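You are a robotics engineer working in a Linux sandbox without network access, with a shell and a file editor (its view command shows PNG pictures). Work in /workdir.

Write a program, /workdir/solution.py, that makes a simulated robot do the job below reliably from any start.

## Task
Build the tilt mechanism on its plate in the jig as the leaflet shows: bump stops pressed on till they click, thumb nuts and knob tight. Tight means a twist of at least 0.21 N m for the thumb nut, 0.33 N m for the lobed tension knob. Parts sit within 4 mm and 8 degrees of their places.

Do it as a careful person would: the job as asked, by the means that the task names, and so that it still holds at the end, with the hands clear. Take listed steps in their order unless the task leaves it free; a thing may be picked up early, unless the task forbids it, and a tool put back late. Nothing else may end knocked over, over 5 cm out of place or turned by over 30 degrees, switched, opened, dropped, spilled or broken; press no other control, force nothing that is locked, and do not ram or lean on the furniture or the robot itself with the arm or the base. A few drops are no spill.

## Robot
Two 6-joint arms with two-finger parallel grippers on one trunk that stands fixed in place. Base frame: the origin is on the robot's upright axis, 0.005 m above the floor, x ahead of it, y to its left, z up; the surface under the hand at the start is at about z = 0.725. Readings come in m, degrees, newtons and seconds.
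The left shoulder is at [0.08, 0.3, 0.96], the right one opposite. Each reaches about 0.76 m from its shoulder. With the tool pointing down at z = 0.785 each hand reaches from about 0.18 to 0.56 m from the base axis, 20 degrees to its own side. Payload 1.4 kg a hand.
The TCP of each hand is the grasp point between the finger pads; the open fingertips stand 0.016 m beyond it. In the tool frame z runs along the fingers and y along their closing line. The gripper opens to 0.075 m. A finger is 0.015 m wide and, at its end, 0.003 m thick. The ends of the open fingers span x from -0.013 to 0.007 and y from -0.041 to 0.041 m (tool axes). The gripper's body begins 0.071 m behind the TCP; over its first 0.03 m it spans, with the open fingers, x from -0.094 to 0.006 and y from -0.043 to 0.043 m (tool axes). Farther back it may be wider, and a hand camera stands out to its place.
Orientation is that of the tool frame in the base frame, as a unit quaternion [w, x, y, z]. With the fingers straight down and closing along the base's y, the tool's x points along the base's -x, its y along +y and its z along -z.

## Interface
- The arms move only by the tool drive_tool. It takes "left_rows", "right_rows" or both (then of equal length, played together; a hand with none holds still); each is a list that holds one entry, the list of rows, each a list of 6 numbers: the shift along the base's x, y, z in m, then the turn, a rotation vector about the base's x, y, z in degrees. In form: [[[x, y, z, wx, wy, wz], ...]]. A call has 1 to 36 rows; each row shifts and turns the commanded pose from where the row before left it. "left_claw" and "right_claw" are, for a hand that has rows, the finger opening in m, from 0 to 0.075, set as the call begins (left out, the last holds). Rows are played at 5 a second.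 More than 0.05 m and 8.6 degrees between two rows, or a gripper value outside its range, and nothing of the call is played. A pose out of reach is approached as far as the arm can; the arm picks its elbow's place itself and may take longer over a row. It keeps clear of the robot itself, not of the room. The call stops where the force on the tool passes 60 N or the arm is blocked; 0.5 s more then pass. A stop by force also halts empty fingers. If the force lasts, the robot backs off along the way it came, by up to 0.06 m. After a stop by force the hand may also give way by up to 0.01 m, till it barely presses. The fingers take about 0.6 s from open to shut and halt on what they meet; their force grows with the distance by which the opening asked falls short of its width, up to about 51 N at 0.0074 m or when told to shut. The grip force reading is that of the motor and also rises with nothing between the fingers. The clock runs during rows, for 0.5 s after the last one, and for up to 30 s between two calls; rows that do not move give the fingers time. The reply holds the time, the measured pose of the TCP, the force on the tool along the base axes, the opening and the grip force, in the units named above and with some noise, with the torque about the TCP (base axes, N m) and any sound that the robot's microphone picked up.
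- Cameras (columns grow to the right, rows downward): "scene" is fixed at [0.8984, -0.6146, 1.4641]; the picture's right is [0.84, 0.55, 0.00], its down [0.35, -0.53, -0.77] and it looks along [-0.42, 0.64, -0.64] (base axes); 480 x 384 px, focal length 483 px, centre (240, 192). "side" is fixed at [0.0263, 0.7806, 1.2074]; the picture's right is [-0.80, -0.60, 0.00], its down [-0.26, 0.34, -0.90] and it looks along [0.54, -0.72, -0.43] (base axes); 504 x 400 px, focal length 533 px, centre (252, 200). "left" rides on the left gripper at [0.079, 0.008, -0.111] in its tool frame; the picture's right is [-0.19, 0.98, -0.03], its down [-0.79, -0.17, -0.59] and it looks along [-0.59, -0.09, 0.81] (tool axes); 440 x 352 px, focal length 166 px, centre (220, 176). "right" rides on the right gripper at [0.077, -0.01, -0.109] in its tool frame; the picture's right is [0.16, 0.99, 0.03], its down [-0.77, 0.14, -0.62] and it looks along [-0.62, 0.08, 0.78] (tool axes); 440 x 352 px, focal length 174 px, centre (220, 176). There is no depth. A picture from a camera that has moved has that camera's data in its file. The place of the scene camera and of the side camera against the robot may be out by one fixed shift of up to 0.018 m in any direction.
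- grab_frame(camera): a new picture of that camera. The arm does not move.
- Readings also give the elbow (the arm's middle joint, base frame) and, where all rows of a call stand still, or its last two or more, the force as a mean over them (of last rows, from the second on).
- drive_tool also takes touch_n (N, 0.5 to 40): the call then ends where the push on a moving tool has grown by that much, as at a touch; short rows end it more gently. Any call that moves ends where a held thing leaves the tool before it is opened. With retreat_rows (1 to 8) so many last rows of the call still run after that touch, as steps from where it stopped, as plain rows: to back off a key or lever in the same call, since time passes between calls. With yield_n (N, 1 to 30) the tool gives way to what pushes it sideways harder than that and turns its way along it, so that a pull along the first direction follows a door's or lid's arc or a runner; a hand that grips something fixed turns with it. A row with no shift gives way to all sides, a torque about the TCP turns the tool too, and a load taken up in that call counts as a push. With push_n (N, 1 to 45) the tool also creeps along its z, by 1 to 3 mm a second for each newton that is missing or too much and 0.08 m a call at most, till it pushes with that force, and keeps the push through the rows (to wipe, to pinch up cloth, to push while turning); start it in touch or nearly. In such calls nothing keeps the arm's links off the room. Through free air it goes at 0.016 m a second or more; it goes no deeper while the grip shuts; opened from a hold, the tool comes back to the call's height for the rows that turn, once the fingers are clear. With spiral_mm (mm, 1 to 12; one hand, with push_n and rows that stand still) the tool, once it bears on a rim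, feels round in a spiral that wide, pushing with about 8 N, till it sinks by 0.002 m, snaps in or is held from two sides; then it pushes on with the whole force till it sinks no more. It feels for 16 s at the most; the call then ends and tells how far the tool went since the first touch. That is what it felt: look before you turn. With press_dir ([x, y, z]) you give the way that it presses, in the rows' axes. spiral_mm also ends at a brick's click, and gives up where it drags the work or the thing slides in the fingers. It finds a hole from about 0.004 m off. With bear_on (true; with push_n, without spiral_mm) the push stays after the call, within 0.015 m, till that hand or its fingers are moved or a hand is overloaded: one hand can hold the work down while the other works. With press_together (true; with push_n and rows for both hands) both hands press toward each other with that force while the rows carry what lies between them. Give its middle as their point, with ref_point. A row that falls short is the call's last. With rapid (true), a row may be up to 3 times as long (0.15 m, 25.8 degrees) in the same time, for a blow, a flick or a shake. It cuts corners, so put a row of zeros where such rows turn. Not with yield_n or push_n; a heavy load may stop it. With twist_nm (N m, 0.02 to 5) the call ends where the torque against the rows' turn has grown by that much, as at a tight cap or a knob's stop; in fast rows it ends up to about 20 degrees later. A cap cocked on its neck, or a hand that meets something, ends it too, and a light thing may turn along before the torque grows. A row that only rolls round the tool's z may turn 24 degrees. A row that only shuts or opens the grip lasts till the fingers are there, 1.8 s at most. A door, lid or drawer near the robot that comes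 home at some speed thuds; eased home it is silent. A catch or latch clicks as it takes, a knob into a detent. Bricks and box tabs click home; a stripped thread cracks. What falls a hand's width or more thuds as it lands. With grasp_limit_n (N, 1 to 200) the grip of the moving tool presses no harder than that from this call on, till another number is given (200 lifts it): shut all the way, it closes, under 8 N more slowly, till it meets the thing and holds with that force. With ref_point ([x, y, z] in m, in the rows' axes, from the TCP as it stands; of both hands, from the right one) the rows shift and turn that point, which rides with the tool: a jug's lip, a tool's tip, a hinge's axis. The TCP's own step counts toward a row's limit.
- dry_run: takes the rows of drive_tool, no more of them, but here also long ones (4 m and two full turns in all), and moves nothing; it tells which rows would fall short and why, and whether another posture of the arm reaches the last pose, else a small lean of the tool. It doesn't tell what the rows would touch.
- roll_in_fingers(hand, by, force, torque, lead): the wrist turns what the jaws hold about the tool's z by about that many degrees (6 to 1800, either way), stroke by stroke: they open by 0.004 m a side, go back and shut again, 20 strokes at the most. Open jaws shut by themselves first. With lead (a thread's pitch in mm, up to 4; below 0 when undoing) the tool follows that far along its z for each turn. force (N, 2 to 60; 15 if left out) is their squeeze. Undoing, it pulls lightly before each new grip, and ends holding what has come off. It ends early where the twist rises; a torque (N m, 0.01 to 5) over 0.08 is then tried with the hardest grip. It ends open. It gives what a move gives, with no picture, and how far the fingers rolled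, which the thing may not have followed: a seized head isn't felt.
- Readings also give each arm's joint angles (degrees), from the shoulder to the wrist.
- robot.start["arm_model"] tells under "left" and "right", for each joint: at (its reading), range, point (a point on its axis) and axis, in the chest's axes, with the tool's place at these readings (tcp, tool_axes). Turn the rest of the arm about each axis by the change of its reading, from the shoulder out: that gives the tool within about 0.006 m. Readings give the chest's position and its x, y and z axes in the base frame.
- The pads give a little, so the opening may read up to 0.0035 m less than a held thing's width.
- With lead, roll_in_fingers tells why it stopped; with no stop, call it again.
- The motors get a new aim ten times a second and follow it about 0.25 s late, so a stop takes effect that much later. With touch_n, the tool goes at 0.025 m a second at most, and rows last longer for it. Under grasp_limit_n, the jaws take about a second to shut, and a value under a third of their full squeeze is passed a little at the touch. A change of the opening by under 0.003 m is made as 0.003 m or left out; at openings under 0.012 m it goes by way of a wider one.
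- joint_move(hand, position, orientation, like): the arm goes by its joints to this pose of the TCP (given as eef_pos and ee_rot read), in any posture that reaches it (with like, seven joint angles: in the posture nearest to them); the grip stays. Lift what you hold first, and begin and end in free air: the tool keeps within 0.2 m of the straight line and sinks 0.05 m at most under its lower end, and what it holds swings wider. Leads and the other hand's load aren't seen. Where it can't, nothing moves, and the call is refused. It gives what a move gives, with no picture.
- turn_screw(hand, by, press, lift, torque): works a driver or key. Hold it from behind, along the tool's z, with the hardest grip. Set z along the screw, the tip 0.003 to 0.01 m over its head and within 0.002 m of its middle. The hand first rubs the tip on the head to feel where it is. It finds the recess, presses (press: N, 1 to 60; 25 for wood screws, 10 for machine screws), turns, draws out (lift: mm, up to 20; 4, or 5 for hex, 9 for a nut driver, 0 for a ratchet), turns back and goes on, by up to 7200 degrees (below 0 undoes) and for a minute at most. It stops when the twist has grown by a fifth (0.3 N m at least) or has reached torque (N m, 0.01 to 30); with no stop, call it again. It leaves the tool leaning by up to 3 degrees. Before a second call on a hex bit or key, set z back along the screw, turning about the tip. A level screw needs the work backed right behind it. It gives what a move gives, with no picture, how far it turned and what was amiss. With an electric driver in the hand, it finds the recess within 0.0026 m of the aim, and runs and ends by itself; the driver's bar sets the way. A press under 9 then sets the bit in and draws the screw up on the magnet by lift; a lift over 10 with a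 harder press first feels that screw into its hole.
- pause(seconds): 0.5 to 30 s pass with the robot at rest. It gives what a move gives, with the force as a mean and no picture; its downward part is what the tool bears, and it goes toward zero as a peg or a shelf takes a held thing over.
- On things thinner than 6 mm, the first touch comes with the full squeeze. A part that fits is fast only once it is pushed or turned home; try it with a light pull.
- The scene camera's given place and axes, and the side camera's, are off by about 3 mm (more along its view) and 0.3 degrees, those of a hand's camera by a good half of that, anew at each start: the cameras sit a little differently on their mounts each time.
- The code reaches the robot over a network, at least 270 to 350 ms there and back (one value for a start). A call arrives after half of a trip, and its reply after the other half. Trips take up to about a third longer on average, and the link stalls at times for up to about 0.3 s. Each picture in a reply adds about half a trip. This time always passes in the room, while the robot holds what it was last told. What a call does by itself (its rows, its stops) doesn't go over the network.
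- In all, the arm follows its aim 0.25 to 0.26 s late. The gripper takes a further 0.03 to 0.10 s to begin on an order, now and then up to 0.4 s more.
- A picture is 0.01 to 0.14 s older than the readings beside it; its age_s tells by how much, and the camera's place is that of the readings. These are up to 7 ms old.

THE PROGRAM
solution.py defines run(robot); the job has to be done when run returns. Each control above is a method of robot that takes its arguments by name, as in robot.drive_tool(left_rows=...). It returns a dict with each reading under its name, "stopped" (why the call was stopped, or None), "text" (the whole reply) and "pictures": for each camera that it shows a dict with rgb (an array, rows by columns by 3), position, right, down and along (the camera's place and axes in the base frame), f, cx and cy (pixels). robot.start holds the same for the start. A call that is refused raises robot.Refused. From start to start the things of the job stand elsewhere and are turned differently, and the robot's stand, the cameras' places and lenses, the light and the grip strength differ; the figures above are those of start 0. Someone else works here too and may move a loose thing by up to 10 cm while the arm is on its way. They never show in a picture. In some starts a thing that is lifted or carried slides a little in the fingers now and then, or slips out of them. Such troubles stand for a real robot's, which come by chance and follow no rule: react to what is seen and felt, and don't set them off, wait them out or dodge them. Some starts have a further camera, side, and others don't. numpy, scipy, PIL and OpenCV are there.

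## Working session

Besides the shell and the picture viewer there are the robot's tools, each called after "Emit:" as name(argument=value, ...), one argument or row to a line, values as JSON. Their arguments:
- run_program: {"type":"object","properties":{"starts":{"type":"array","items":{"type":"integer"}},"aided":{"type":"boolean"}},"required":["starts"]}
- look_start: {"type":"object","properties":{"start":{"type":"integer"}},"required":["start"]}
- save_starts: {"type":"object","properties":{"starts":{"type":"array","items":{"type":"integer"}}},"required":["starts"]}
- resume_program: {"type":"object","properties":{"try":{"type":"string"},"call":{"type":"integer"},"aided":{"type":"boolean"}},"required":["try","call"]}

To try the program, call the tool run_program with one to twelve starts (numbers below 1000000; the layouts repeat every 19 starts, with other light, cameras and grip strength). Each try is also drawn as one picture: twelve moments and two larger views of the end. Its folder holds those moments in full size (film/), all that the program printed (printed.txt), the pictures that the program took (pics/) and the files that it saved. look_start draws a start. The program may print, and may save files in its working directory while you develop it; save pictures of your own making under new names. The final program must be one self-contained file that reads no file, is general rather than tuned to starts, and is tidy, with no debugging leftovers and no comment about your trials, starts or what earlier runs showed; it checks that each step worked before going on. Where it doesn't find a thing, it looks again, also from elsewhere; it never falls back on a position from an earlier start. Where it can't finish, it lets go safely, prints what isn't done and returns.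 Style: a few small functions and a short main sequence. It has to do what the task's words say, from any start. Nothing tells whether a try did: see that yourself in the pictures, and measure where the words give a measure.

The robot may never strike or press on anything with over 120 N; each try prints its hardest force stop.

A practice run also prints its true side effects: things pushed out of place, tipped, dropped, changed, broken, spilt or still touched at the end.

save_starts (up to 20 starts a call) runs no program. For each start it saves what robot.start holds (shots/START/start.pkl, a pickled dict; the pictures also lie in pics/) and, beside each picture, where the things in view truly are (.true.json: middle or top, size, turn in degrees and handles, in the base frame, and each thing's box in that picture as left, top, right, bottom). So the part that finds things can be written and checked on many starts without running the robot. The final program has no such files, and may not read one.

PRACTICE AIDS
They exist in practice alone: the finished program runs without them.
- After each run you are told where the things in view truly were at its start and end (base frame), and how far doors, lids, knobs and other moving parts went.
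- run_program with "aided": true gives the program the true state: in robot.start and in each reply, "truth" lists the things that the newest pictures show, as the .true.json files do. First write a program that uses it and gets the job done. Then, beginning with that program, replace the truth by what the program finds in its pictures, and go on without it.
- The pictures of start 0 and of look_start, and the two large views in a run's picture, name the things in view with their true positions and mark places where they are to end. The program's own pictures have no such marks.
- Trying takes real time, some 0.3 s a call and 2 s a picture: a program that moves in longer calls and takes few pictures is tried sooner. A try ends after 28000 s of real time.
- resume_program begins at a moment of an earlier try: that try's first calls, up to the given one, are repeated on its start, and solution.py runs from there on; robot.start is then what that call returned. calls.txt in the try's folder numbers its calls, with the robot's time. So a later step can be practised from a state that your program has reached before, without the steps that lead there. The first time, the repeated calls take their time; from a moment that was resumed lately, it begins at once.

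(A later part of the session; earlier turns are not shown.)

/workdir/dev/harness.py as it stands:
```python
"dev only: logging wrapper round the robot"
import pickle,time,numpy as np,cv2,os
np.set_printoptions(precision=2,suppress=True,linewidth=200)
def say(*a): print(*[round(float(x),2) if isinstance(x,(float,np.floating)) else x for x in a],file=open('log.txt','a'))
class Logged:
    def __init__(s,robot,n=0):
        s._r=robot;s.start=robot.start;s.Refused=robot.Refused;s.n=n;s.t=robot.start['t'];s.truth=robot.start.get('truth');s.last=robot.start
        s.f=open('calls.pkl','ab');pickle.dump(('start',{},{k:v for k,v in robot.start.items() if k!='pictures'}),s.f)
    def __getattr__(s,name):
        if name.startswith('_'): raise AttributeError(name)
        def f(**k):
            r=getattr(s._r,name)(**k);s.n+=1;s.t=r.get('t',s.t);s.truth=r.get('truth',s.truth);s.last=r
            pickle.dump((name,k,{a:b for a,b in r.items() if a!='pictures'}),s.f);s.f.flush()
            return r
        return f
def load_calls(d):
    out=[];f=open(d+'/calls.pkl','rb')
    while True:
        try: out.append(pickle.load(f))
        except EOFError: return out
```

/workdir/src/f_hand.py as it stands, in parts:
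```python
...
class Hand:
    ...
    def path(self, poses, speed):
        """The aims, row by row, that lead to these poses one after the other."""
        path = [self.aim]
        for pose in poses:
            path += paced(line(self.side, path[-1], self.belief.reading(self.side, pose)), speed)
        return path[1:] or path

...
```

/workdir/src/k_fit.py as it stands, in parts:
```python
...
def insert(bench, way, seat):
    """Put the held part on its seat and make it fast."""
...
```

```bash
cd /workdir; W=170 dev/lg 019_start21 745 856 '> take|> insert|hold moved|let_go' | grep -v -E "glide 7r|press|go 1r" | cut -d' ' -f2,4- | cut -c1-140 | head -110
```

```text
745 r start_thread 14r [-31.1 93.5 64.8] err [-5.2 4.4 3.6 -0.6 0.1 0.5] F [-3 -1 3] gap 19.9 Tz 0.05 part [-31.8 92.8 43.7] t0.6 
746 r land 4r [-30.6 93.2 65.6] err [-4.7 4 4.3 -0.5 0 0.2] F [3 6 2] gap 19.9 Tz -0.03 part [-31.2 92.5 44.4] t0.5 
747 r land 8r [-32.9 93.6 67] err [-7 4.5 -5.2 -0.7 0.7 0.1] F [-4 -1 -3] gap 19.9 Tz 0.01 part [-33.8 92.9 45.8] t1.0 
748 r start_thread 14r [-29.5 91.6 69.7] err [-0.6 1.4 -2.5 -0.1 0 0.2] F [3 4 -1] gap 19.9 Tz 0.02 part [-29.1 90.9 48.6] t0.1 
749 ! FAILED start_thread the thumb nut does not go on
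749 ! FAILED insert the thumb nut does not go on
749 > put_back Way(right c2.5 w22 at[-94 -334 19] lean-0 hd12 ->[-28 88 38] t0)
750 r glide 30r [-91.9 -333.5 34.3] err [2.1 0.5 0.3 -0.1 0.3 0] F [0 0 -1] gap 19.6 part [-93.3 -333.4 13.2] t1.6 
751 r go 8r [-93.3 -333.4 19.7] err [0.6 0.6 1.8 -0.2 -0.1 -0.1] F [0 1 0] gap 19.6 part [-94.5 -333.4 -1.4] t1.2 
753 r go 3r [-93.9 -333.1 18.7] err [-0.6 0.4 0 0 0 0] F [1 1 1] gap 29.5 
754 r land 9r [-94.3 -333.4 45.3] err [-1 0 0.6 -0.2 0.1 -0.3] F [2 1 -0] gap 29.5 
755 < move_part True
755 > move_part nut[-94.4 -333.3 5.1] t1 h-3 s0.72 Seat(thumb nut [-28 88 38])
755 < plan (Way(right c2.4 w22 at[-94 -333 18] lean-0 hd-108 ->[-28 88 38] t0) True)
756 r glide 24r [-95.6 -332.1 57.7] err [-1.3 1.2 0.1 0.3 0.2 0.1] F [-2 0 0] gap 45.7 
757 look 45 [0.18 -0.62 0.08 0 -0.01 0.2]
757 < locate (0.70 [-96 -334.3 -1.2] t1.1)
758 r glide 10r [-95.8 -334.2 23.3] err [0 0 -0.3 0.2 0.1 0] F [-2 1 0] gap 45.6 
759 look 36 [-0.19 0.03 -0.07 0.01 0.02 0.12]
761 r go 5r [-95.5 -333.6 17.9] err [0.3 0.2 0.3 0 0 0] F [-1 -1 1] gap 20.9 
762 look 34 [-0.27 -0.64 0.02 -0.01 0 0.01]
763 r glide 11r [-97.3 -334.4 41.6] err [-1.6 -0.5 -1.4 0.2 0.1 -0.3] F [4 0 -1] gap 20.9 part [-97.1 -334.4 23.6] t0.4 
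763 > start_thread right Seat(thumb nut [-28 88 38]) 
765 r glide 46r [-28.2 88.9 76.2] err [-0.3 0.7 -0.8 0.3 -0.3 0] F [0 0 -0] gap 20.9 Tz 0.03 part [-28.2 88.7 58.2] t0.4 
766 look 87 [-0.14 -0.66 0.41 0 0 -0.11]
770 r land 8r [-28.5 87.5 64.8] err [-0.4 -0.7 0.4 -0.1 0.1 0.2] F [-2 -2 -0] gap 20.9 Tz -0.04 part [-28.5 87.3 45.9] t0.1 
772 r start_thread 14r [-36.5 90.3 64.7] err [-8.7 2.2 3.6 -1.5 0.5 0.7] F [-2 2 9] gap 20.9 Tz 0.06 part [-36.8 89.7 45.9] t1.5 
773 r land 4r [-35.5 89.8 65.3] err [-7.6 1.7 4.2 -1.1 0.3 0.7] F [-3 -1 5] gap 20.9 Tz 0.05 part [-35.7 89.4 46.4] t1.1 
774 r land 8r [-35.3 89.4 64.7] err [-7.5 1.3 -7.4 -1 0.2 0.5] F [-6 -5 7] gap 20.9 Tz -0.04 part [-35.6 89 45.8] t1.0 
775 r start_thread 14r [-26.9 88.5 67.5] err [1.2 0.4 -4.6 -0.2 -0.5 -0.2] F [2 2 -2] gap 20.9 Tz -0.05 part [-26.7 88.3 48.7] t0.5 
780 r land 8r [-27.3 88.8 66.1] err [0.8 0.2 1.7 -0.1 -0.3 0] F [3 4 -1] gap 20.9 Tz -0.04 part [-27.1 88.6 47.2] t0.3 
782 r start_thread 14r [-36.1 89.9 64.5] err [-8.8 1.8 4.1 -1.5 0.3 1] F [0 5 9] gap 20.9 Tz -0.01 part [-36.4 89.4 45.6] t1.6 
783 r land 4r [-37.1 90.2 64.2] err [-9.8 2 3.8 -1.6 0.6 0.8] F [-5 -3 10] gap 20.9 Tz 0.08 part [-37.5 89.6 45.3] t1.7 
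784 r land 8r [-35.2 89.6 64.5] err [-7.8 1.5 -6.9 -1.1 0.2 0.5] F [0 2 7] gap 20.9 Tz -0.06 part [-35.4 89.2 45.6] t1.1 
785 r start_thread 14r [-27.4 89.6 66.2] err [0.6 0.9 -5.2 -0.2 -0.1 -0.1] F [6 8 -0] gap 20.9 Tz -0.03 part [-27.3 89.4 47.4] t0.2 
790 r land 8r [-28.5 88.7 64.8] err [0 0.1 0.4 0.1 -0.2 0] F [4 6 -0] gap 20.9 Tz -0.03 part [-28.4 88.6 45.9] t0.2 
792 r start_thread 14r [-35.7 89.9 63.8] err [-8.3 1.3 2.8 -1.4 0.3 0.7] F [1 5 12] gap 20.9 Tz 0.05 part [-35.9 89.4 44.9] t1.4 
793 r land 4r [-36 89.7 63.9] err [-8.6 1.1 2.9 -1.3 0.3 0.4] F [-5 -3 10] gap 20.6 Tz 0.00 part [-36.3 89.2 45.1] t1.3 
794 r land 8r [-36.3 89.9 64.7] err [-8.9 1.3 -7.3 -1.2 0.4 0.1] F [-4 -1 6] gap 20.9 Tz 0.00 part [-36.6 89.4 45.8] t1.3 
795 r start_thread 14r [-28.4 88.2 70.3] err [0.2 -0.4 -1.7 0.1 -0.3 -0.4] F [4 6 -1] gap 20.6 Tz -0.04 part [-28.2 88.1 51.4] t0.4 
797 look 80 [-0.4 0.3 0.28 -0.02 0 0]
800 r land 8r [-25.8 87.8 65.2] err [1.7 0.1 1.3 0.1 -0.3 0] F [6 8 1] gap 20.6 Tz 0.00 part [-25.7 87.6 46.8] t0.3 
802 r start_thread 14r [-29.4 87.8 68.3] err [-1.1 0.4 4.8 -0.4 0 0.3] F [0 1 4] gap 20.6 Tz 0.02 part [-29.6 87.7 49.9] t0.4 
803 r land 4r [-29 87.6 68.2] err [-0.7 0.2 4.8 -0.3 -0.1 0] F [-3 -5 2] gap 20.6 Tz -0.02 part [-29.2 87.6 49.9] t0.3 
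804 r land 8r [-32.4 83.1 67] err [-4.1 -4.3 -7.5 -1.3 0.7 0] F [-2 -2 6] gap 20.6 Tz 0.00 part [-32.8 82.7 48.7] t1.4 
805 r start_thread 14r [-28.6 87.5 71.1] err [-1.1 -0.2 -3.3 -0.3 0.3 -0.4] F [-3 -3 -0] gap 20.6 Tz 0.00 part [-28.7 87.2 52.8] t0.4 
810 r land 8r [-27.7 87.5 63.8] err [-0.3 -0.2 0 -0.2 0 0.1] F [-6 -7 2] gap 20.6 Tz 0.03 part [-27.8 87.3 45.5] t0.2 
812 r start_thread 14r [-35.1 91 65.5] err [-6.8 3.6 4.9 -1.1 0.3 0.2] F [2 4 3] gap 20.6 Tz -0.01 part [-35.4 90.7 47.2] t1.2 
813 r land 4r [-33.3 90.3 64.7] err [-5 2.8 4 -0.6 0 0] F [-8 -7 2] gap 20.6 Tz -0.01 part [-33.5 90.1 46.3] t0.6 
814 r land 8r [-35.4 89.2 64.2] err [-7.2 1.8 -7.4 -1.1 0.6 0.3] F [-3 -1 5] gap 20.6 Tz -0.07 part [-35.8 88.9 45.9] t1.2 
815 r start_thread 14r [-28.1 87.6 64.6] err [-0.7 0 -7.1 -0.3 0.1 -0.2] F [1 0 -2] gap 20.6 Tz -0.01 part [-28.2 87.3 46.2] t0.4 
820 r land 8r [-29.8 88.2 64.9] err [-0.3 0 1.1 0 -0.2 0.1] F [-2 -4 -1] gap 20.6 Tz 0.05 part [-29.8 88 46.6] t0.2 
822 r start_thread 14r [-35.9 90.9 64.4] err [-7.9 1.4 4.1 -1.5 0.4 0.5] F [-3 -1 6] gap 20.2 Tz 0.03 part [-36.2 90.4 46.1] t1.5 
823 r land 4r [-35.3 90.8 64.8] err [-7.3 1.4 4.5 -1.3 0.3 0.5] F [-4 -1 2] gap 20.2 Tz 0.06 part [-35.5 90.4 46.5] t1.3 
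824 r land 8r [-36.2 89.5 64.1] err [-8.2 0 -7.2 -1.5 0.6 0.4] F [-7 -5 6] gap 20.2 Tz -0.02 part [-36.6 89.1 45.8] t1.6 
825 r start_thread 14r [-29.7 89.3 66.8] err [-0.3 1.2 -4.5 -0.1 -0.2 0.1] F [6 9 -1] gap 20.2 Tz -0.08 part [-29.7 89.1 48.4] t0.2 
827 look 78 [0.22 -0.61 0.03 0.01 0.04 -0.16]
831 r land 8r [-27.5 90.2 64.4] err [0.3 0.6 0.7 -0.1 -0.1 0.2] F [1 2 -0] gap 20.2 Tz 0.00 part [-27.6 90 46.2] t0.1 
833 r start_thread 14r [-29 89.6 68] err [-2.6 1.6 5.2 -0.2 0 0.3] F [3 5 3] gap 19.9 Tz 0.04 part [-29.2 89.7 49.8] t0.2 
834 r land 4r [-27.3 89.2 67.2] err [-0.9 1.2 4.4 -0.1 -0.1 0] F [-3 -4 2] gap 19.9 Tz -0.04 part [-27.4 89.3 49] t0.1 
835 r land 8r [-29.3 87.2 66.4] err [-2.9 -0.8 -7.5 -0.7 0.4 0.2] F [-2 -2 6] gap 19.9 Tz -0.06 part [-29.6 87.1 48.1] t0.8 
836 r go 3r [-27.3 87.7 67.8] err [-0.9 -0.3 3.5 -0.5 -0.1 -0.1] F [4 6 0] gap 19.9 Tz 0.00 part [-27.4 87.8 49.6] t0.5 
836 > tighten right Seat(thumb nut [-28 88 38]) 
837 r glide 23r [-26.5 90.7 61.4] err [1.5 2.7 1.4 0.3 -0.5 0.2] F [3 5 0] gap 33.1 Tz 0.02 
838 look 62 [0.52 -0.22 0.07 0.03 0.02 -0.07]
841 r go 4r [-28.7 87.4 59.9] err [-0.7 -0.6 -0.1 0.1 0 0] F [1 2 1] gap 5.0 Tz 0.00 
843 r go 3r [-28.6 87.2 59.9] err [0.2 -0.1 1 0 0 0.1] F [1 2 0] gap 29.8 Tz -0.01 
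844 r land 9r [-29.2 86.4 83.9] err [-0.5 -1 -1 -0.1 0 -0.1] F [-2 -3 -1] gap 29.8 Tz -0.01 
845 ! FAILED tighten the thumb nut does not get tight
845 ! FAILED insert the thumb nut does not get tight
845 < move_part True
845 > move_part nut[-27.4 87.8 56.1] t0 h171 s0.70 Seat(thumb nut [-28 88 38])
845 < plan (Way(left c0.1 w22 at[-27 88 69] lean-0 hd-144 ->[-28 88 38] t0) True)
846 r cross 29r [-256.3 -379.9 189.1] err [0.9 0.7 -1.6 0.1 0.2 0.1] F [2 1 -1] gap 46.1 
847 l glide 30r [-27.9 87 109.7] err [-0.5 -0.9 1.1 -0.2 -0.3 0.5] F [0 0 -0] gap 45.6 
848 look 168 [0.51 -0.05 0.4 0.08 0 0.1]
848 < locate (0.49 [-24.2 78.5 8.6] t43.1)
848 ! FAILED find_under the thumb nut lies otherwise than thought
848 ! FAILED take the thumb nut lies otherwise than thought
848 < move_part True
848 > move_part nut[-20.1 76.6 13.3] t43 h-25 s0.49 Seat(thumb nut [-28 88 38])
848 < plan (Way(none) True)
848 < move_part False
848 > move_part nut[90.8 -327.8 6.7] t1 h-0 s0.66 Seat(thumb nut [-28 88 38])
848 < plan (Way(right c3.9 w22 at[91 -328 19] lean-0 hd-120 ->[-28 88 38] t0) True)
849 l cross 24r [-17.1 449 190.3] err [1.7 0.6 -0.3 -0.2 0.2 -0.7] F [2 1 -0] gap 45.6 
850 r glide 18r [89.2 -327.7 55.4] err [-1.6 0 -3.8 0.4 0.7 -0.3] F [-2 0 -0] gap 46.0 
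851 look 23 [2.6 1.92 -0.05 0.03 0 0.23]
851 < locate (0.62 [83.5 -327.2 0.1] t0.3)
851 ! FAILED find_under the thumb nut lies otherwise than thought
851 ! FAILED take the thumb nut lies otherwise than thought
851 < move_part True
851 > move_part nut[-20.1 76.6 13.3] t43 h-25 s0.49 Seat(thumb nut [-28 88 38])
851 < plan (Way(none) True)
851 < move_part False
851 > move_part nut[83.5 -327.2 6.6] t0 h-0 s0.62 Seat(thumb nut [-28 88 38])
851 < plan (Way(right c5.6 w22 at[84 -327 22] lean-0 hd84 ->[-28 88 38] t0) True)
853 r glide 36r [84.4 -327.1 65.1] err [0.9 0 3.2 -0.2 -0.6 0.1] F [6 0 0] gap 46.0 
854 look 102 [4.77 -2.78 -4.38 0.12 0.31 -0.13]
854 < locate (-0.04 [83.9 -326.8 0.2] t0.2)
854 ! FAILED find_under the thumb nut is not where it was
854 ! FAILED take the thumb nut is not where it was
854 < move_part True
854 > survey 
```

```bash
cd /workdir; grep " jig " runs/019_start21/log.txt | head -4; cat > tmp/j.py <<'E'
import sys;sys.path.insert(0,'/workdir/dev')
from harness import load_calls
import numpy as np
C=load_calls('runs/'+sys.argv[1])
print(type(C),len(C),C[5].keys() if hasattr(C[5],'keys') else [type(x) for x in C[5]])
E
python3 tmp/j.py 019_start21; sed -n 85,168p src/a_geometry.py
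```

```text
  54    82 jig [505.51  86.72 753.35   7.14   1.  ]
 216   434 jig [409.81   6.59 751.74  16.17   1.  ]
 909  2134  jig [411.01   5.23 750.55  15.95   1.  ]
1153  2812  jig [411.57   5.09 749.75  15.86   1.  ]
<class 'list'> 1397 [<class 'str'>, <class 'dict'>, <class 'dict'>]


def heading_of(vector):
    return np.degrees(np.arctan2(vector[..., 1], vector[..., 0]))


def tool_pose(place, heading, lean):
    """Fingers down, swung forward by lean; their closing line lies level, across the heading."""
    return shift(place) @ turn(Z, heading) @ turn(Y, 180 - np.asarray(lean))


# ---------------------------------------------------------------- the arm

SHOULDER = {"left": np.array([60., 300, 960]), "right": np.array([60., -300, 960])}
JOINT_AXES = np.array([Z, Y, Y, Y, X, Z])
LINKS = np.array([[20., 0, 0], [0, 0, 264], [-60, 0, 245], [0, 0, 74], [0, 0, 0], [44, 0, 167]])
JOINT_LOW, JOINT_HIGH = np.array([[-120, -88, 22, -88, -88, -118], [120, 118, 175, 88, 88, 118]])
GIVE = np.array([0.72, 0.72, 0.72, 5.3, 5.3, 5.3])  # how far each joint yields to one N m
STICTION = np.array([0.3, 0.6, 0.45, 0.38, 0.38, 0.38])  # how far the aim must lead a joint to break it loose


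def link_poses(side, angles, base=np.eye(4), stretch=np.zeros(6)):
    """The pose at the end of each link; the last one is the tool's."""
    poses = [shift(SHOULDER[side]) @ base]
    for link in turn(JOINT_AXES, angles) @ shift(LINKS + stretch[:, None] * Z):
        poses.append(poses[-1] @ link)
    return np.array(poses[1:])


def joint_angles(side, pose):
    """Inverse kinematics of one or many poses; out of reach, the elbow comes out straight."""
    wrist = place_of(pose @ shift(-LINKS[5])) - SHOULDER[side]
    swing = heading_of(wrist)
    axes = (turn(Z, -swing) @ pose)[..., :3, :3]
    pitch = (np.arctan2(axes[..., 0, 2], axes[..., 2, 2]) + 0.5) % (2 * np.pi) - 0.5
    bend = -np.arcsin(np.clip(axes[..., 1, 2], -1, 1))
    roll = np.arctan2(axes[..., 1, 0], axes[..., 1, 1])
    out = norm(wrist[..., :2], axis=-1) - LINKS[0, 0] - LINKS[3, 2] * np.sin(pitch)
    up = wrist[..., 2] - LINKS[3, 2] * np.cos(pitch)
    upper, fore = norm(LINKS[1]), norm(LINKS[2])
    elbow = np.arccos(np.clip((out ** 2 + up ** 2 - upper ** 2 - fore ** 2) / (2 * upper * fore), -1, 1))
    lift = np.arctan2(out, up) - np.arctan2(fore * np.sin(elbow), upper + fore * np.cos(elbow))
    elbow = elbow + np.arctan2(-LINKS[2, 0], LINKS[2, 2])
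    return np.degrees(np.stack([np.radians(swing), lift, elbow, pitch - lift - elbow, bend, roll], -1))


def gravity_torques(side, angles):
    """Rough load on each joint in N m, which is what makes the arm sag."""
    poses = link_poses(side, angles)
    ends = place_of(poses)
    centres = np.array([(ends[0] + ends[1]) / 2, (ends[1] + ends[2]) / 2, ends[3], ends[3] + 70 * poses[5, :3, 2]])
    weights, borne_by = np.array([12, 12, 5, 8]), np.array([1, 2, 3, 5])
    torques = np.zeros(6)
    for joint in range(1, 6):
        moment = (weights * (borne_by >= joint)) @ (centres - ends[joint - 1]) / 1000
        torques[joint] = np.cross(Z, moment) @ poses[joint - 1, :3, :3] @ JOINT_AXES[joint]
    return torques


def pressing(side, angles):
    """How far the aim must lead each joint for the tool to press straight down with one newton."""
    poses = link_poses(side, angles)
    arms = place_of(poses[-1]) - np.r_[[SHOULDER[side]], place_of(poses[:-1])]
    return GIVE * np.einsum("nij,nj,ni->n", poses[:, :3, :3], JOINT_AXES, np.cross(Z, arms)) / 1000


def line(side, start, goal):
    """Poses at short steps from one to another: the joints turn evenly, but the climb is steady and a short way straight."""
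    first, last = joint_angles(side, np.array([start, goal]))
    shares = np.linspace(0, 1, int(max(norm(place_of(goal - start)) / 10, np.abs(last - first).max() / 5)) + 2)
    poses = np.array([link_poses(side, first + t * (last - first))[-1] for t in shares])
    straight = slice(0 if norm(place_of(goal - start)[:2]) < 60 else 2, 3)
    poses[:, straight, 3] = (place_of(start) + shares[:, None] * place_of(goal - start))[:, straight]
    return poses


def paced(poses, speed):
    """Poses along a line, one for each fifth of a second, easing in and out."""
    steps = step_between(poses[:-1], poses[1:])
    times = np.r_[0, np.cumsum(np.maximum(5 * norm(steps[:, :3], axis=1) / speed, norm(steps[:, 3:], axis=1) / 7.5) + 1e-6)]
    count = int(times[-1]) + 1
    shares = np.cumsum(np.convolve(np.ones(count), np.ones(min(count, 3))))
    stages = np.interp(shares / shares[-1] * times[-1], times, np.arange(len(times))) - 1e-9
    return [stepped(poses[int(stage)], stage % 1 * steps[int(stage)]) for stage in stages]
```

```bash
cd /workdir; cat > dev/ja <<'E'
#!/usr/bin/env python3
"ja RUN side calls : joint angles, force, torque"
import sys;sys.path.insert(0,'/workdir/dev')
from harness import load_calls
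C=load_calls('/workdir/runs/'+sys.argv[1]);s=sys.argv[2]
for n in map(int,sys.argv[3:]):
    r=C[n][2]
    if s+'_joint angles' in r: print(n,r[s+'_joint angles'],r[s+'_eef_pos'],r[s+'_force'],r[s+'_ft_torque'],r['text'].split('\n')[0][:100])
E
chmod +x dev/ja; dev/ja 019_start21 right 636 637 639 646 770 772 773 774 782 792 802 804; dev/cr 019_start21 h 80 2 766 797 838 848
```

```text
636 [54.3, 52.3, 0.0, 65.9, 64.8, 87.6, -110.9] [0.3658, 0.067, 0.8162] [-3.1, -2.9, -0.3] [0.01, -0.03, 0.01] t: 1448.8
637 [52.3, 72.9, 0.0, 25.4, 83.9, 88.6, -29.5] [0.3648, 0.0661, 0.8229] [-0.6, -1.4, 2.0] [-0.07, 0.05, 0.04] t: 1452.5
639 [52.2, 74.0, 0.0, 23.5, 86.7, 88.7, -29.3] [0.3614, 0.0589, 0.823] [-4.2, -5.6, -0.5] [0.0, -0.04, 0.02] t: 1456.5
646 [52.9, 73.4, 0.0, 25.0, 84.3, 88.8, -28.6] [0.3598, 0.0674, 0.8202] [-4.6, -3.1, 2.7] [0.29, -0.44, 0.0] t: 1479.7
770 [54.7, 52.1, 0.0, 66.7, 64.3, 88.7, -110.8] [0.365, 0.0653, 0.8149] [-2.0, -2.3, -0.1] [0.01, 0.03, -0.04] t: 1814.5
772 [53.2, 77.3, 0.0, 17.7, 89.0, 89.5, -28.6] [0.3578, 0.0659, 0.8191] [-2.2, 1.9, 8.9] [0.05, -0.46, 0.06] t: 1820.4
773 [53.1, 75.1, 0.0, 22.1, 86.5, 89.3, -28.8] [0.3588, 0.0656, 0.8195] [-2.9, -1.0, 5.3] [0.22, -0.55, 0.05] t: 1822.0
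774 [53.0, 74.8, 0.0, 22.7, 86.1, 89.2, -28.7] [0.359, 0.0652, 0.8189] [-6.4, -4.6, 6.8] [0.01, -0.24, -0.04] t: 1824.4
782 [53.2, 76.1, 0.0, 20.2, 87.6, 89.5, -29.0] [0.3582, 0.0656, 0.8188] [0.5, 4.8, 9.4] [-0.41, -0.11, -0.01] t: 1850.1
792 [53.2, 76.1, 0.0, 20.4, 87.4, 89.5, -28.8] [0.3586, 0.0657, 0.8181] [0.9, 4.6, 11.8] [-0.21, -0.01, 0.05] t: 1879.6
802 [52.3, 76.3, 0.0, 18.8, 87.7, 88.9, -29.2] [0.3653, 0.0652, 0.8222] [0.4, 0.9, 3.8] [0.09, -0.03, 0.02] t: 1901.6
804 [52.1, 74.3, 0.0, 23.3, 86.3, 89.0, -29.1] [0.3635, 0.0599, 0.8211] [-1.5, -1.7, 6.5] [0.1, -0.04, 0.0] t: 1905.8
```

```bash
cd /workdir; for d in runs/01[569]_*; do echo $d $(grep " jig " $d/log.txt | awk '{print $4,$5,$6,$7,$8}' | tr -d '[]' | awk '{printf "%.0f,%.0f,%.0f  ",$1,$2,$4}' | tr -s ' ' | tr ' ' '\n' | uniq | head -5 | tr '\n' ' '); done
```

```text
runs/015_start1 534,17,4 402,-0,4 345,-25,4 347,-57,4 362,-82,2
runs/015_start12 529,35,5 397,-1,12
runs/015_start13 542,-95,0 542,-96,0 396,-1,-5 394,-1,-5 402,0,-1
runs/015_start2 507,84,7 389,-6,15
runs/015_start33 497,-12,8 401,1,7
runs/015_start34 522,16,4 399,-2,-10
runs/015_start35 513,-101,0 401,-4,3
runs/015_start36 515,-74,-1 403,1,-7
runs/015_start5 492,46,2 395,-3,-2
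runs/015_start9 520,-56,2 521,-56,2 404,2,-5 403,2,-5
runs/016_start19 535,88,5 535,89,5 389,-5,15
runs/016_start22 509,38,-2 391,-3,-0
runs/016_start23 505,9,0 401,-1,-11 400,-2,-12
runs/016_start25 520,10,4 397,-5,-10
runs/016_start26 492,-118,-7 398,-4,-7 399,-4,-7
runs/016_start27 500,-48,-6 400,1,-16
runs/016_start29 552,31,4 398,-0,7
runs/016_start30 502,78,1 396,-1,8
runs/016_start32 541,-91,1 541,-92,1 396,-6,-10
runs/016_start37 496,-43,1 398,1,-2
runs/019_start20 534,18,4 404,-0,-7
runs/019_start21 506,87,7 410,7,16 411,5,16 412,5,16
runs/019_start23 507,9,0 397,0,-10
runs/019_start24 491,47,2 404,1,-2 405,-0,-2 404,0,-2
runs/019_start28 522,-55,2 399,-2,-7 398,-1,-7
runs/019_start31 529,33,5 530,34,5 0,0,0
runs/019_start32 541,-92,1 415,0,-8 415,-0,-8 415,0,-8
runs/019_start52 497,-13,8 498,-12,8 393,-4,2
runs/019_start53 520,12,3 409,-2,3
runs/019_start54 512,-101,0 403,-7,3
```

View /workdir/runs/019_start21/film.png

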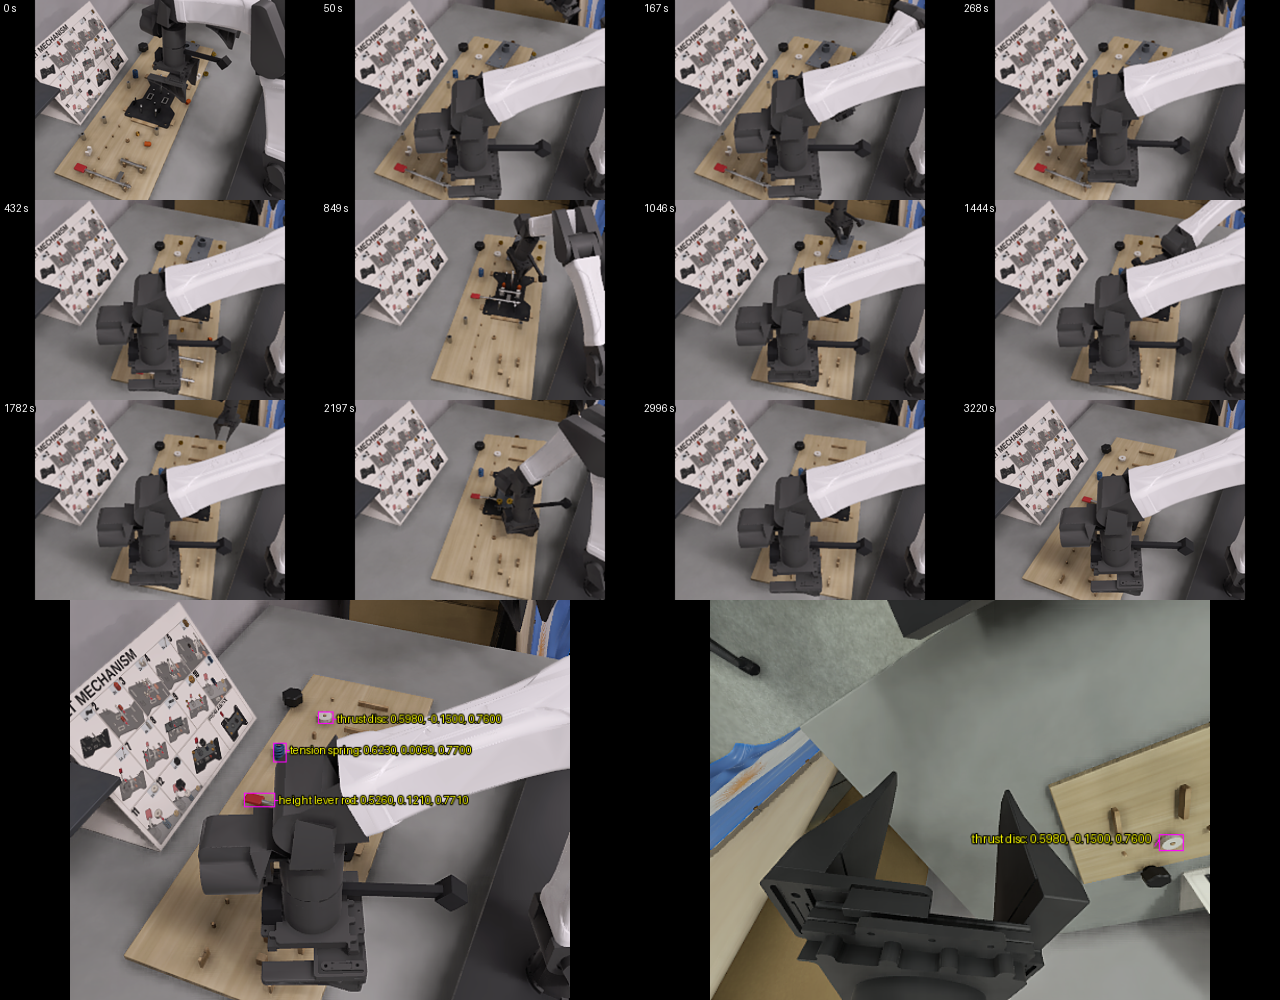

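```bash
cd /workdir; dev/cr 019_start21 -28,88,40 90 2 766 827 838 848 862 866 876 880; grep -E "found|locate" runs/019_start21/log.txt | awk '$1>=855 && $1<=1160' | cut -c1-90 | head -30
```

```text
 909  2134    < locate (0.20 [ 65.4 373.5  13. ] t179.6)
 909  2134    found knob[ 179.4 -266.7   17. ] t2 h6 s0.87
 909  2134    found disc[  90.4 -235.2   10.5] t1 h1 s1.70
 909  2134    found spring[132.6 -82.9  20.6] t1 h-3 s0.68
 909  2134    found nut[  81.9 -298.8    6.7] t1 h-1 s0.71
 909  2134    found nut[  23.4 -410.6   -5.6] t1 h1 s0.67
 912  2142     < locate (0.64 [  82.3 -299.2   -0. ] t0.8)
 928  2173    < locate (0.68 [-93.  192.    0.2] t0.5)
 931  2183     < locate (0.73 [-93.3 192.2   0.2] t0.5)
1012  2446     < locate (0.58 [  22.7 -410.9  -11.9] t1.9)
1153  2812    found knob[ 179.6 -266.7   17.2] t1 h6 s0.88
1153  2812    found disc[  90.3 -235.1   10.7] t1 h-0 s1.72
1153  2812    found spring[132.1 -82.   20. ] t1 h-1 s0.73
```

View /workdir/tmp/a.png

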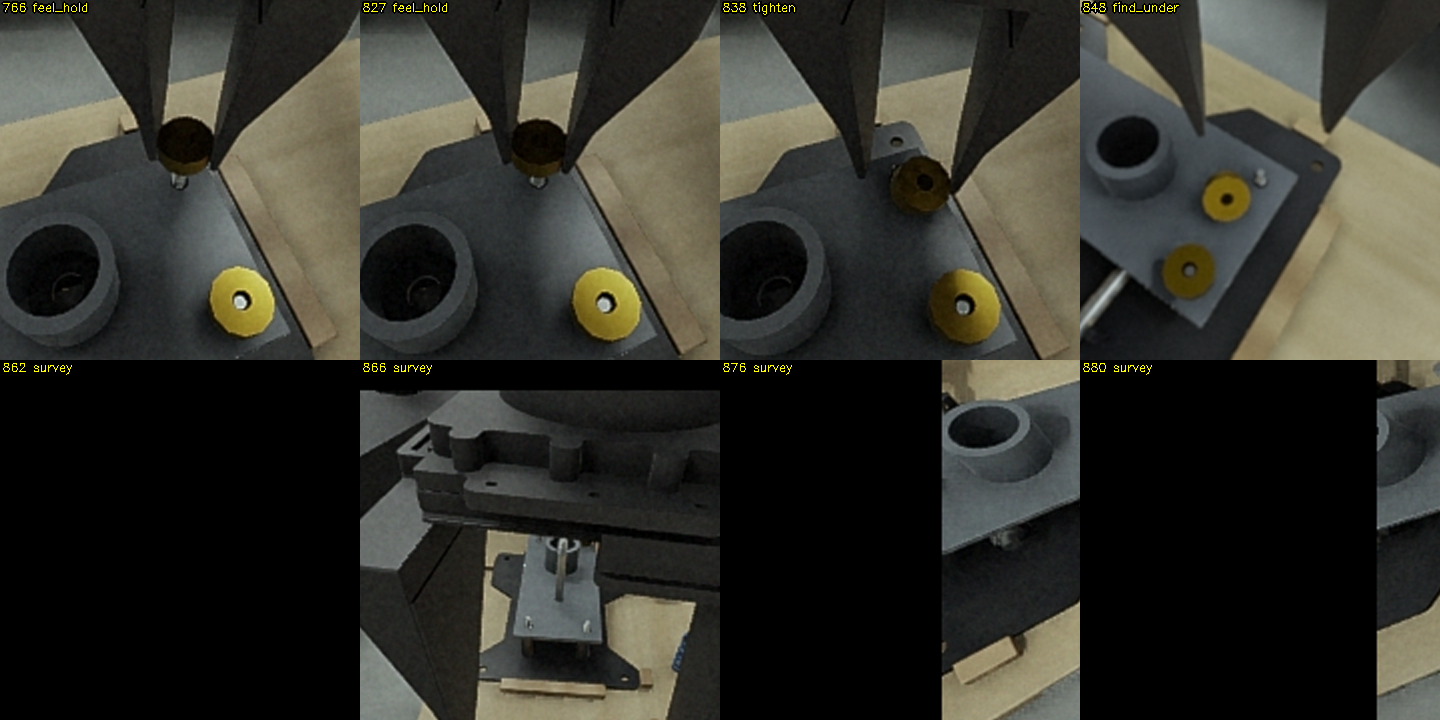

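```bash
cd /workdir; W=170 dev/lg 019_start24 485 545 '> take|> insert|let_go' | grep -v -E "go 1r" | cut -d' ' -f2,4- | cut -c1-150 | head -80
```

```text
485 look 155 [0.17 -0.01 -0.14 0.01 -0.01 0.09]
485 < move_part True
485 FITTED Seat(spacer sleeve [28 88 4]) seen 0.36 [0.5 -0.3 1.2 0.1 -1 1.2]
485 > fit Seat(mechanism cover [0 4 34])
485 > move_part cover[-15 -282.5 27.1] t0 h-148 s0.77 Seat(mechanism cover [0 4 34])
485 < plan (Way(right c2.5 w38 at[0 -306 37] lean-4 hd12 ->[0 4 34] t0) True)
486 l cross 13r [-152 423.9 192.4] err [1 -0.1 2.5 0.4 -0.4 -0.1] F [0 0 0] gap 37.9 
487 r glide 14r [0.2 -305.7 75.9] err [0 0.5 -1.1 0.1 -0.2 0.1] F [-3 0 -0] gap 61.7 
488 look 116 [1.53 -0.05 -0.09 0.04 -0.07 0.11]
488 < locate (0.72 [-15.5 -282.5 12.2] t0.1)
489 r glide 10r [-2.2 -307 42.4] err [-1.9 -0.8 -0.6 0.1 0 -0.1] F [2 0 -0] gap 61.7 
490 look 92 [0.8 -0.11 -0.03 0.01 0.02 0.04]
491 r glide 7r [-0.8 -305.9 36.9] err [-0.5 0.4 0 0 -0.1 -0.3] F [-1 0 0] gap 61.7 
492 r go 5r [-0.7 -305.9 37.3] err [-0.3 0.4 0.3 -0.1 0 -0.2] F [-2 0 0] gap 37.0 
493 look 85 [1.18 -0.28 0.12 0.02 -0.03 -0.01]
493 hold moved [0.8 -0.1 0.3 0.3 0.1 -0.3]
494 r glide 11r [1.9 -306.3 54.8] err [1.9 -0.2 -7.7 -0.2 -0.2 0] F [-7 -1 -3] gap 37.0 part [-13.6 -282.8 29.4] t0.5 
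494 > slide_on right Seat(mechanism cover [0 4 34]) [0 4 34] t0.0
495 r glide 29r [-7.9 29 127.5] err [-7 -3.4 -8.6 -0.7 2.7 -0.4] F [4 6 -4] gap 36.4 part [-8.4 0.3 102.8] t2.8 
496 look 90 [0.46 0.04 -0.26 0.04 0.05 0.08]
496 hold moved [-0.6 -0.4 0.6 0.4 -1.8 -0.2]
497 r glide 7r [-3.4 32 128] err [-2.4 -0.2 -0.3 0 1 0.3] F [0 0 -4] gap 36.4 part [-2.6 3.8 102.7] t1.0 
498 r glide 7r [-2.7 31.3 127.7] err [-1.7 -0.9 -0.6 0 0.6 0.2] F [1 3 -4] gap 36.4 part [-1.8 3.1 102.4] t0.6 
499 r glide 7r [-2.7 31.1 126.8] err [-1.7 -1.1 -1.5 -0.4 0.2 0.1] F [1 0 -5] gap 36.4 part [-1.7 2.7 101.7] t0.4 
500 r land 8r [-1.3 31.6 124.6] err [-0.3 -0.6 1.8 -0.3 -0.3 0.1] F [-2 -2 -4] gap 36.4 part [-0.1 3.3 99.5] t0.4 
501 r press6/0 7r [-1.9 28.4 123.5] err [-0.9 -3.8 0.7 -0.8 -0.3 0.2] F [-2 -3 -1] gap 36.4 part [-0.7 -0.1 98.6] t0.8 
502 r go 3r [-1.8 31 130.6] err [-0.8 -1.1 -2.6 -0.3 0 0.1] F [-1 -2 -4] gap 36.4 part [-0.7 2.7 105.5] t0.3 
503 r glide 7r [-2.5 31.9 124.9] err [-1.5 -0.8 -3.3 -0.1 0.3 0.2] F [-4 -6 -6] gap 36.4 part [-1.5 3.6 99.7] t0.3 
504 r glide 7r [-2.7 32.8 128.4] err [-1.6 0.1 0.2 0 0.4 0] F [0 0 -4] gap 36.4 part [-1.8 4.6 103.1] t0.4 
505 r glide 7r [-2.8 32.3 125.6] err [-1.8 -0.4 -2.7 0.1 0.1 0] F [4 5 -4] gap 36.4 part [-1.8 4.2 100.3] t0.2 
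506 r land 8r [-0.2 31.2 124.6] err [0.9 -1.5 1.8 -0.2 -0.4 0.1] F [-2 -2 -4] gap 36.4 part [1.1 2.9 99.4] t0.5 
507 r press6/3 36r [-1.5 27.9 123] err [-0.5 -4.8 0.2 -1.3 -0.7 0.3] F [4 7 1] gap 36.4 part [0 -0.9 98.4] t1.5 
508 r go 3r [-0.4 30.7 131.3] err [0.6 -2 -2 -0.7 -0.3 0] F [0 0 -5] gap 36.4 part [0.8 2.2 106.3] t0.8 
509 r glide 7r [-1.2 31.9 126] err [-0.2 -0.8 -2.3 0 0 -0.2] F [2 1 -4] gap 36.4 part [-0.3 3.7 100.7] t0.0 
510 r glide 7r [0.1 33.3 129.4] err [1.1 0.6 1.1 0.1 0 0.1] F [1 1 -3] gap 36.4 part [1.2 5.1 104] t0.1 
511 r glide 7r [-0.8 32.2 126.7] err [0.3 -0.5 -1.6 0 0 -0.2] F [8 10 -4] gap 36.4 part [0.2 4 101.4] t0.0 
512 r land 8r [0.1 32.3 125.6] err [1.2 -0.4 2.8 -0.2 -0.1 -0.2] F [-2 -3 -4] gap 36.4 part [1.1 4.1 100.4] t0.2 
513 r press6/5 36r [0.9 32.2 112.7] err [1.9 -0.5 -10.1 -0.8 -0.2 0.5] F [8 8 -5] gap 36.4 part [2.2 3.7 87.8] t0.8 
513 > swing_cover right Seat(mechanism cover [0 4 34])
513 > lower right [0 4 34] t0.0 [-1 32.2 59.3] t174.2 20
514 r land 10r [2.4 32.4 94.5] err [3.5 0.2 1.4 -0.2 -0.3 0.1] F [-2 -2 -6] gap 36.4 part [3.6 4.1 69.3] t0.3 
515 r land 8r [2.5 32.6 80.9] err [3.6 0.4 1.6 0.1 -0.6 0] F [3 2 -3] gap 36.4 part [3.8 4.4 55.6] t0.6 
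516 look 98 [1.2 -0.06 -0.16 -0.02 0.1 0.13]
516 hold moved [0.2 0.3 0.7 -0.2 0.3 0.4]
517 r land 4r [2.1 32.6 79.2] err [3.3 0.1 1.1 0.2 -0.6 0.1] F [-2 -4 -5] gap 36.4 part [3.7 4.2 53] t0.7 
518 r land 9r [2.5 32 74.4] err [3.7 -0.5 4.3 0.3 -0.9 0] F [6 8 -3] gap 36.4 part [4.2 3.7 48.2] t0.9 
519 r press6/0 7r [1.8 32.3 72.9] err [3.1 -0.1 2.9 0 -0.7 0.1] F [-4 -6 -1] gap 36.4 part [3.4 3.9 46.9] t0.7 
520 r land 6r [1.6 32.9 78.9] err [3.5 0.5 0.8 -0.2 -0.7 0.2] F [-2 -3 -5] gap 36.4 part [3.5 4.4 52.9] t0.7 
521 r land 9r [2.1 32.5 74.2] err [4 0.1 4.2 0.3 -1 0.1] F [4 4 -3] gap 36.4 part [4.1 4.3 48] t1.0 
522 r press6/0 7r [1 34 72.9] err [3 1.5 2.8 0.1 -0.6 -0.1] F [-3 -6 -1] gap 36.4 part [2.8 5.5 46.8] t0.6 
523 r land 6r [2.5 32.7 80.8] err [3.1 0.3 2.8 -0.2 -0.5 0.1] F [0 -1 -5] gap 36.4 part [3.8 4.2 54.9] t0.5 
524 r land 9r [3 33.4 74] err [3.6 0.9 4 0.1 -0.5 -0.1] F [2 3 -3] gap 36.4 part [4.2 5 47.9] t0.5 
525 r press6/0 7r [2.8 32.3 73.2] err [3.4 -0.2 3.1 0.1 -1 0] F [2 2 -3] gap 36.4 part [4.2 3.9 47.1] t1.0 
526 r land 6r [2.4 32.7 81.3] err [3.7 0.2 3.2 0.1 -0.3 0.1] F [2 2 -4] gap 36.4 part [3.9 4.3 55.1] t0.3 
527 r land 9r [2.9 33 74.3] err [4.1 0.6 4.2 0.1 -0.5 0] F [2 2 -3] gap 36.4 part [4.4 4.6 48.2] t0.5 
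528 r press6/0 7r [3.3 33.1 73.4] err [4.6 0.7 3.3 0.1 -0.7 -0.1] F [1 1 -2] gap 36.4 part [4.8 4.7 47.3] t0.7 
529 r land 6r [0.8 32.9 76.2] err [3.4 0.5 -1.9 -0.2 -0.4 0.2] F [-4 -6 -4] gap 36.4 part [2.9 4.4 50.2] t0.4 
530 r land 9r [0.5 33.2 73.4] err [3.1 0.8 3.4 0 -0.9 0.1] F [1 1 -2] gap 36.4 part [2.8 4.8 47.4] t0.9 
531 r press6/0 7r [1 32.2 72.9] err [3.6 -0.3 2.8 -0.1 -0.7 -0.2] F [-3 -5 -1] gap 36.4 part [3.1 3.7 46.9] t0.7 
532 r land 6r [3.3 33.1 79.6] err [3.2 0.6 1.5 0.2 -0.4 0] F [0 -1 -4] gap 36.4 part [4.2 4.7 53.4] t0.5 
533 r land 9r [4.2 32.9 73.8] err [4.1 0.4 3.8 0.1 -0.8 0] F [2 2 -1] gap 36.4 part [5.2 4.5 47.7] t0.8 
534 r press6/0 7r [2.4 33.2 73] err [2.3 0.7 2.9 -0.1 -0.5 0.1] F [-6 -9 -2] gap 36.4 part [3.3 4.7 47] t0.5 
535 r land 6r [-0.2 32.7 78.7] err [3 0.3 0.6 0 -0.5 0.2] F [0 -1 -4] gap 36.4 part [2.2 4.3 52.6] t0.5 
536 r land 9r [0.1 33.1 73.4] err [3.4 0.8 3.3 0.1 -0.8 0.1] F [2 2 -3] gap 36.4 part [2.6 4.8 47.3] t0.8 
537 r press6/0 7r [0 32.3 72.7] err [3.3 0 2.7 0 -0.7 -0.1] F [-3 -5 -2] gap 36.4 part [2.4 4 46.7] t0.7 
538 r land 6r [3.4 32.6 79.7] err [2.7 0.2 1.6 0.1 -0.8 0.3] F [-1 -1 -5] gap 36.4 part [4.3 4.2 53.6] t0.8 
539 r land 9r [3.8 33.8 73.7] err [3 1.4 3.7 0 -0.9 0.4] F [5 4 -1] gap 36.4 part [4.7 5.4 47.7] t0.9 
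540 r press6/0 7r [3.8 34.1 73.6] err [3.1 1.7 3.6 0.1 -0.7 0.2] F [6 8 -1] gap 36.4 part [4.6 5.7 47.5] t0.7 
540 ! FAILED swing_cover the cover does not find its studs
540 ! FAILED slide_on the cover does not find its studs
540 ! FAILED insert the cover does not find its studs
540 > put_back Way(right c2.5 w38 at[0 -306 37] lean-4 hd12 ->[0 4 34] t0)
541 r glide 33r [8.3 -310.5 53.7] err [8.1 -4.3 1.8 -1.7 -1.8 0.1] F [-1 -1 -4] gap 36.4 part [-6.2 -287.9 26.1] t3.7 
542 r go 8r [6.1 -307.9 45] err [5.9 -1.7 9 -0.7 -1.6 0.1] F [-1 0 -1] gap 36.4 part [-8.5 -284.7 17.8] t3.2 
543 r go 3r [7.5 -308.1 46] err [1.4 -0.3 2.1 -0.2 -0.3 0] F [4 0 -4] gap 36.4 
544 r go 3r [8.3 -307.8 47.4] err [2.2 0 3.5 -0.1 -0.1 0] F [0 0 -2] gap 46.3 
545 r land 9r [8.5 -308.5 78.3] err [2.3 -0.7 8.4 -0.4 -0.7 0] F [2 0 -0] gap 46.3 
```

```bash
cd /workdir; M=1 dev/cr 019_start24 0,4,50 120 3 496 516; W=170 dev/lg 019_start24 545 764 '> take|> insert|let_go|cross|glide|go [0-9]|land|look|< move_part|found' | cut -d' ' -f2,4- | cut -c1-150 | head -70
```

```text
546 > move_part cover[-9.3 -284.5 32.7] t3 h-148 s0.72 Seat(mechanism cover [0 4 34])
546 < plan (Way(right c4.9 w38 at[5 -308 44] lean-0 hd12 ->[0 4 34] t0) True)
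548 < locate (0.37 [-6.5 -285.2 17] t2.1)
554 hold moved [-0.2 0.2 0.2 -0.2 -0.6 0.7]
555 > slide_on right Seat(mechanism cover [0 4 34]) [0 4 34] t0.0
557 hold moved [0.4 -0.1 1.7 0.1 1.7 -0.1]
562 r press6/0 7r [-0.7 31.4 127.5] err [-0.2 -1 1 -0.9 -0.2 0.2] F [-4 -2 -2] gap 36.3 part [0 2.6 98.9] t0.9 
566 r press6/3 36r [-0.9 30.2 127.7] err [-0.4 -2.2 1.1 -0.9 0.3 0.2] F [-3 -3 -3] gap 36.3 part [-0.4 1.4 99.1] t0.9 
572 r press6/5 36r [-2.8 29.6 127.4] err [-1.8 -2.8 0.8 -0.9 -0.1 0] F [-6 -7 -2] gap 36.4 part [-2.2 0.8 98.8] t0.9 
574 hold moved [0.9 0.2 0.9 0.1 1.8 -0.1]
579 r press6/0 7r [0.1 31.1 128.1] err [0.9 -1.5 0.4 -0.7 -0.4 0.1] F [-3 -4 -3] gap 36.4 part [0.6 2.2 98.2] t0.8 
583 r press6/3 36r [-2.9 28.7 127.4] err [-2.1 -3.8 -0.3 -1.3 -0.5 0.3] F [-6 -4 -2] gap 36.4 part [-2.2 -0.5 97.8] t1.4 
587 r press6/5 36r [-0.9 30.6 127.6] err [0.3 -2 -0.1 -1.3 -0.6 0.3] F [1 0 -2] gap 36.4 part [-0.2 1.3 98.1] t1.4 
589 hold moved [0.4 -0.2 -1 0.4 0.9 0.2]
593 r press6/0 7r [-1.9 29.1 128.1] err [-0.6 -3.4 1.4 -0.8 -0.3 0.2] F [-4 -4 -3] gap 36.4 part [-1.3 0.2 99.3] t0.9 
598 r press6/3 36r [-0.7 32.4 128.4] err [0.6 -0.1 1.7 -0.4 -0.1 0.2] F [8 9 1] gap 36.4 part [-0.2 3.7 99.4] t0.4 
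602 r press6/5 36r [-0.6 29.7 127.6] err [0.7 -3.4 0.8 -0.6 -0.8 0.2] F [7 9 0] gap 36.4 part [0.2 0.8 98.7] t1.0 
604 hold moved [0.5 0 -0.6 0.1 1.3 0.1]
609 r press6/0 7r [-1 31.2 127.7] err [0.2 -1.8 1.4 -1.1 -0.4 0.1] F [-5 -5 -3] gap 36.4 part [-0.6 2.1 99.5] t1.2 
614 r press6/3 36r [0.4 31.7 127.9] err [1.6 -1.4 1.6 -1 -1 0] F [6 7 0] gap 36.4 part [1.1 2.7 99.6] t1.4 
619 r press6/5 36r [-2 31.8 128] err [-0.8 -1.3 1.8 -0.8 -0.6 0.3] F [4 5 -1] gap 36.4 part [-1.4 2.9 99.6] t1.0 
620 ! FAILED slide_on the mechanism cover does not go on
620 ! FAILED insert the mechanism cover does not go on
620 > put_back Way(right c4.9 w38 at[5 -308 44] lean-0 hd12 ->[0 4 34] t0)
626 > move_part cover[-7.3 -286.3 32.9] t5 h-149 s0.37 Seat(mechanism cover [0 4 34])
626 < plan (Way(right c6.8 w38 at[8 -309 43] lean8 hd-108 ->[0 4 34] t0) True)
628 < locate (0.36 [1.1 -284 17] t4.4)
628 ! FAILED find_under the mechanism cover lies otherwise than thought
628 ! FAILED take the mechanism cover lies otherwise than thought
628 > survey 
681 jig [404.53 -0.06 742.04 -2.39 1]
681 > survey 
734 jig [404.38 0.11 741.86 -2.38 1]
734 > move_part cover[-1.8 -286.5 27.1] t0 h-154 s0.75 Seat(mechanism cover [0 4 34])
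734 < plan (Way(right c7.3 w38 at[11 -312 37] lean-4 hd0 ->[0 4 34] t0) True)
736 < locate (0.69 [-1.5 -286.7 11.9] t0.0)
743 hold moved [-0.1 -0.1 0.4 0.2 0 0.1]
744 > slide_on right Seat(mechanism cover [0 4 34]) [0 4 34] t0.0
746 hold moved [0 0 0.5 -0.1 0 -0.3]
751 r press6/0 7r [-0.8 31.3 112.4] err [-0.8 -0.8 -10.4 -0.2 1 0.5] F [7 9 -4] gap 37.2 part [-1.1 3.2 87.2] t1.1 
751 > swing_cover right Seat(mechanism cover [0 4 34])
751 > lower right [0 4 34] t0.0 [0 32 59.3] t175.7 20
754 hold moved [-0.5 0.1 -0.7 -0.2 0.6 0.2]
757 r press6/0 7r [-0.9 30.8 61.7] err [-1.6 -0.8 -7.1 -0.4 1 0.1] F [-3 -4 -5] gap 37.2 part [-1.9 3 37.1] t1.1 
757 < swing_cover [0.6 31.7 58.8] t176.3
757 > push_down right Seat(mechanism cover [0 4 34]) [0 4 34] t0.0 [0.6 31.7 58.8] t176.3
757 > lower right [0 4 34] t0.0 [0.6 31.7 58.8] t176.3 -1.50
759 r press6/0 7r [0.3 31.6 59] err [-0.4 -0.1 1.7 -0.2 0 -0.2] F [-5 -8 -2] gap 37.2 part [-0.4 3.9 34.3] t0.2 
759 < push_down True
764 FITTED Seat(mechanism cover [0 4 34]) seen 0.70 [-0.1 0.1 0 -0.2 0.1 -0.4]
764 > fit Seat(thumb nut [28 88 38])
764 > move_part nut[-111.2 48.3 6.2] t0 h1 s0.79 Seat(thumb nut [28 88 38])
764 < plan (Way(left c0.0 w22 at[-111 48 19] lean-0 hd0 ->[28 88 38] t0) True)
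```

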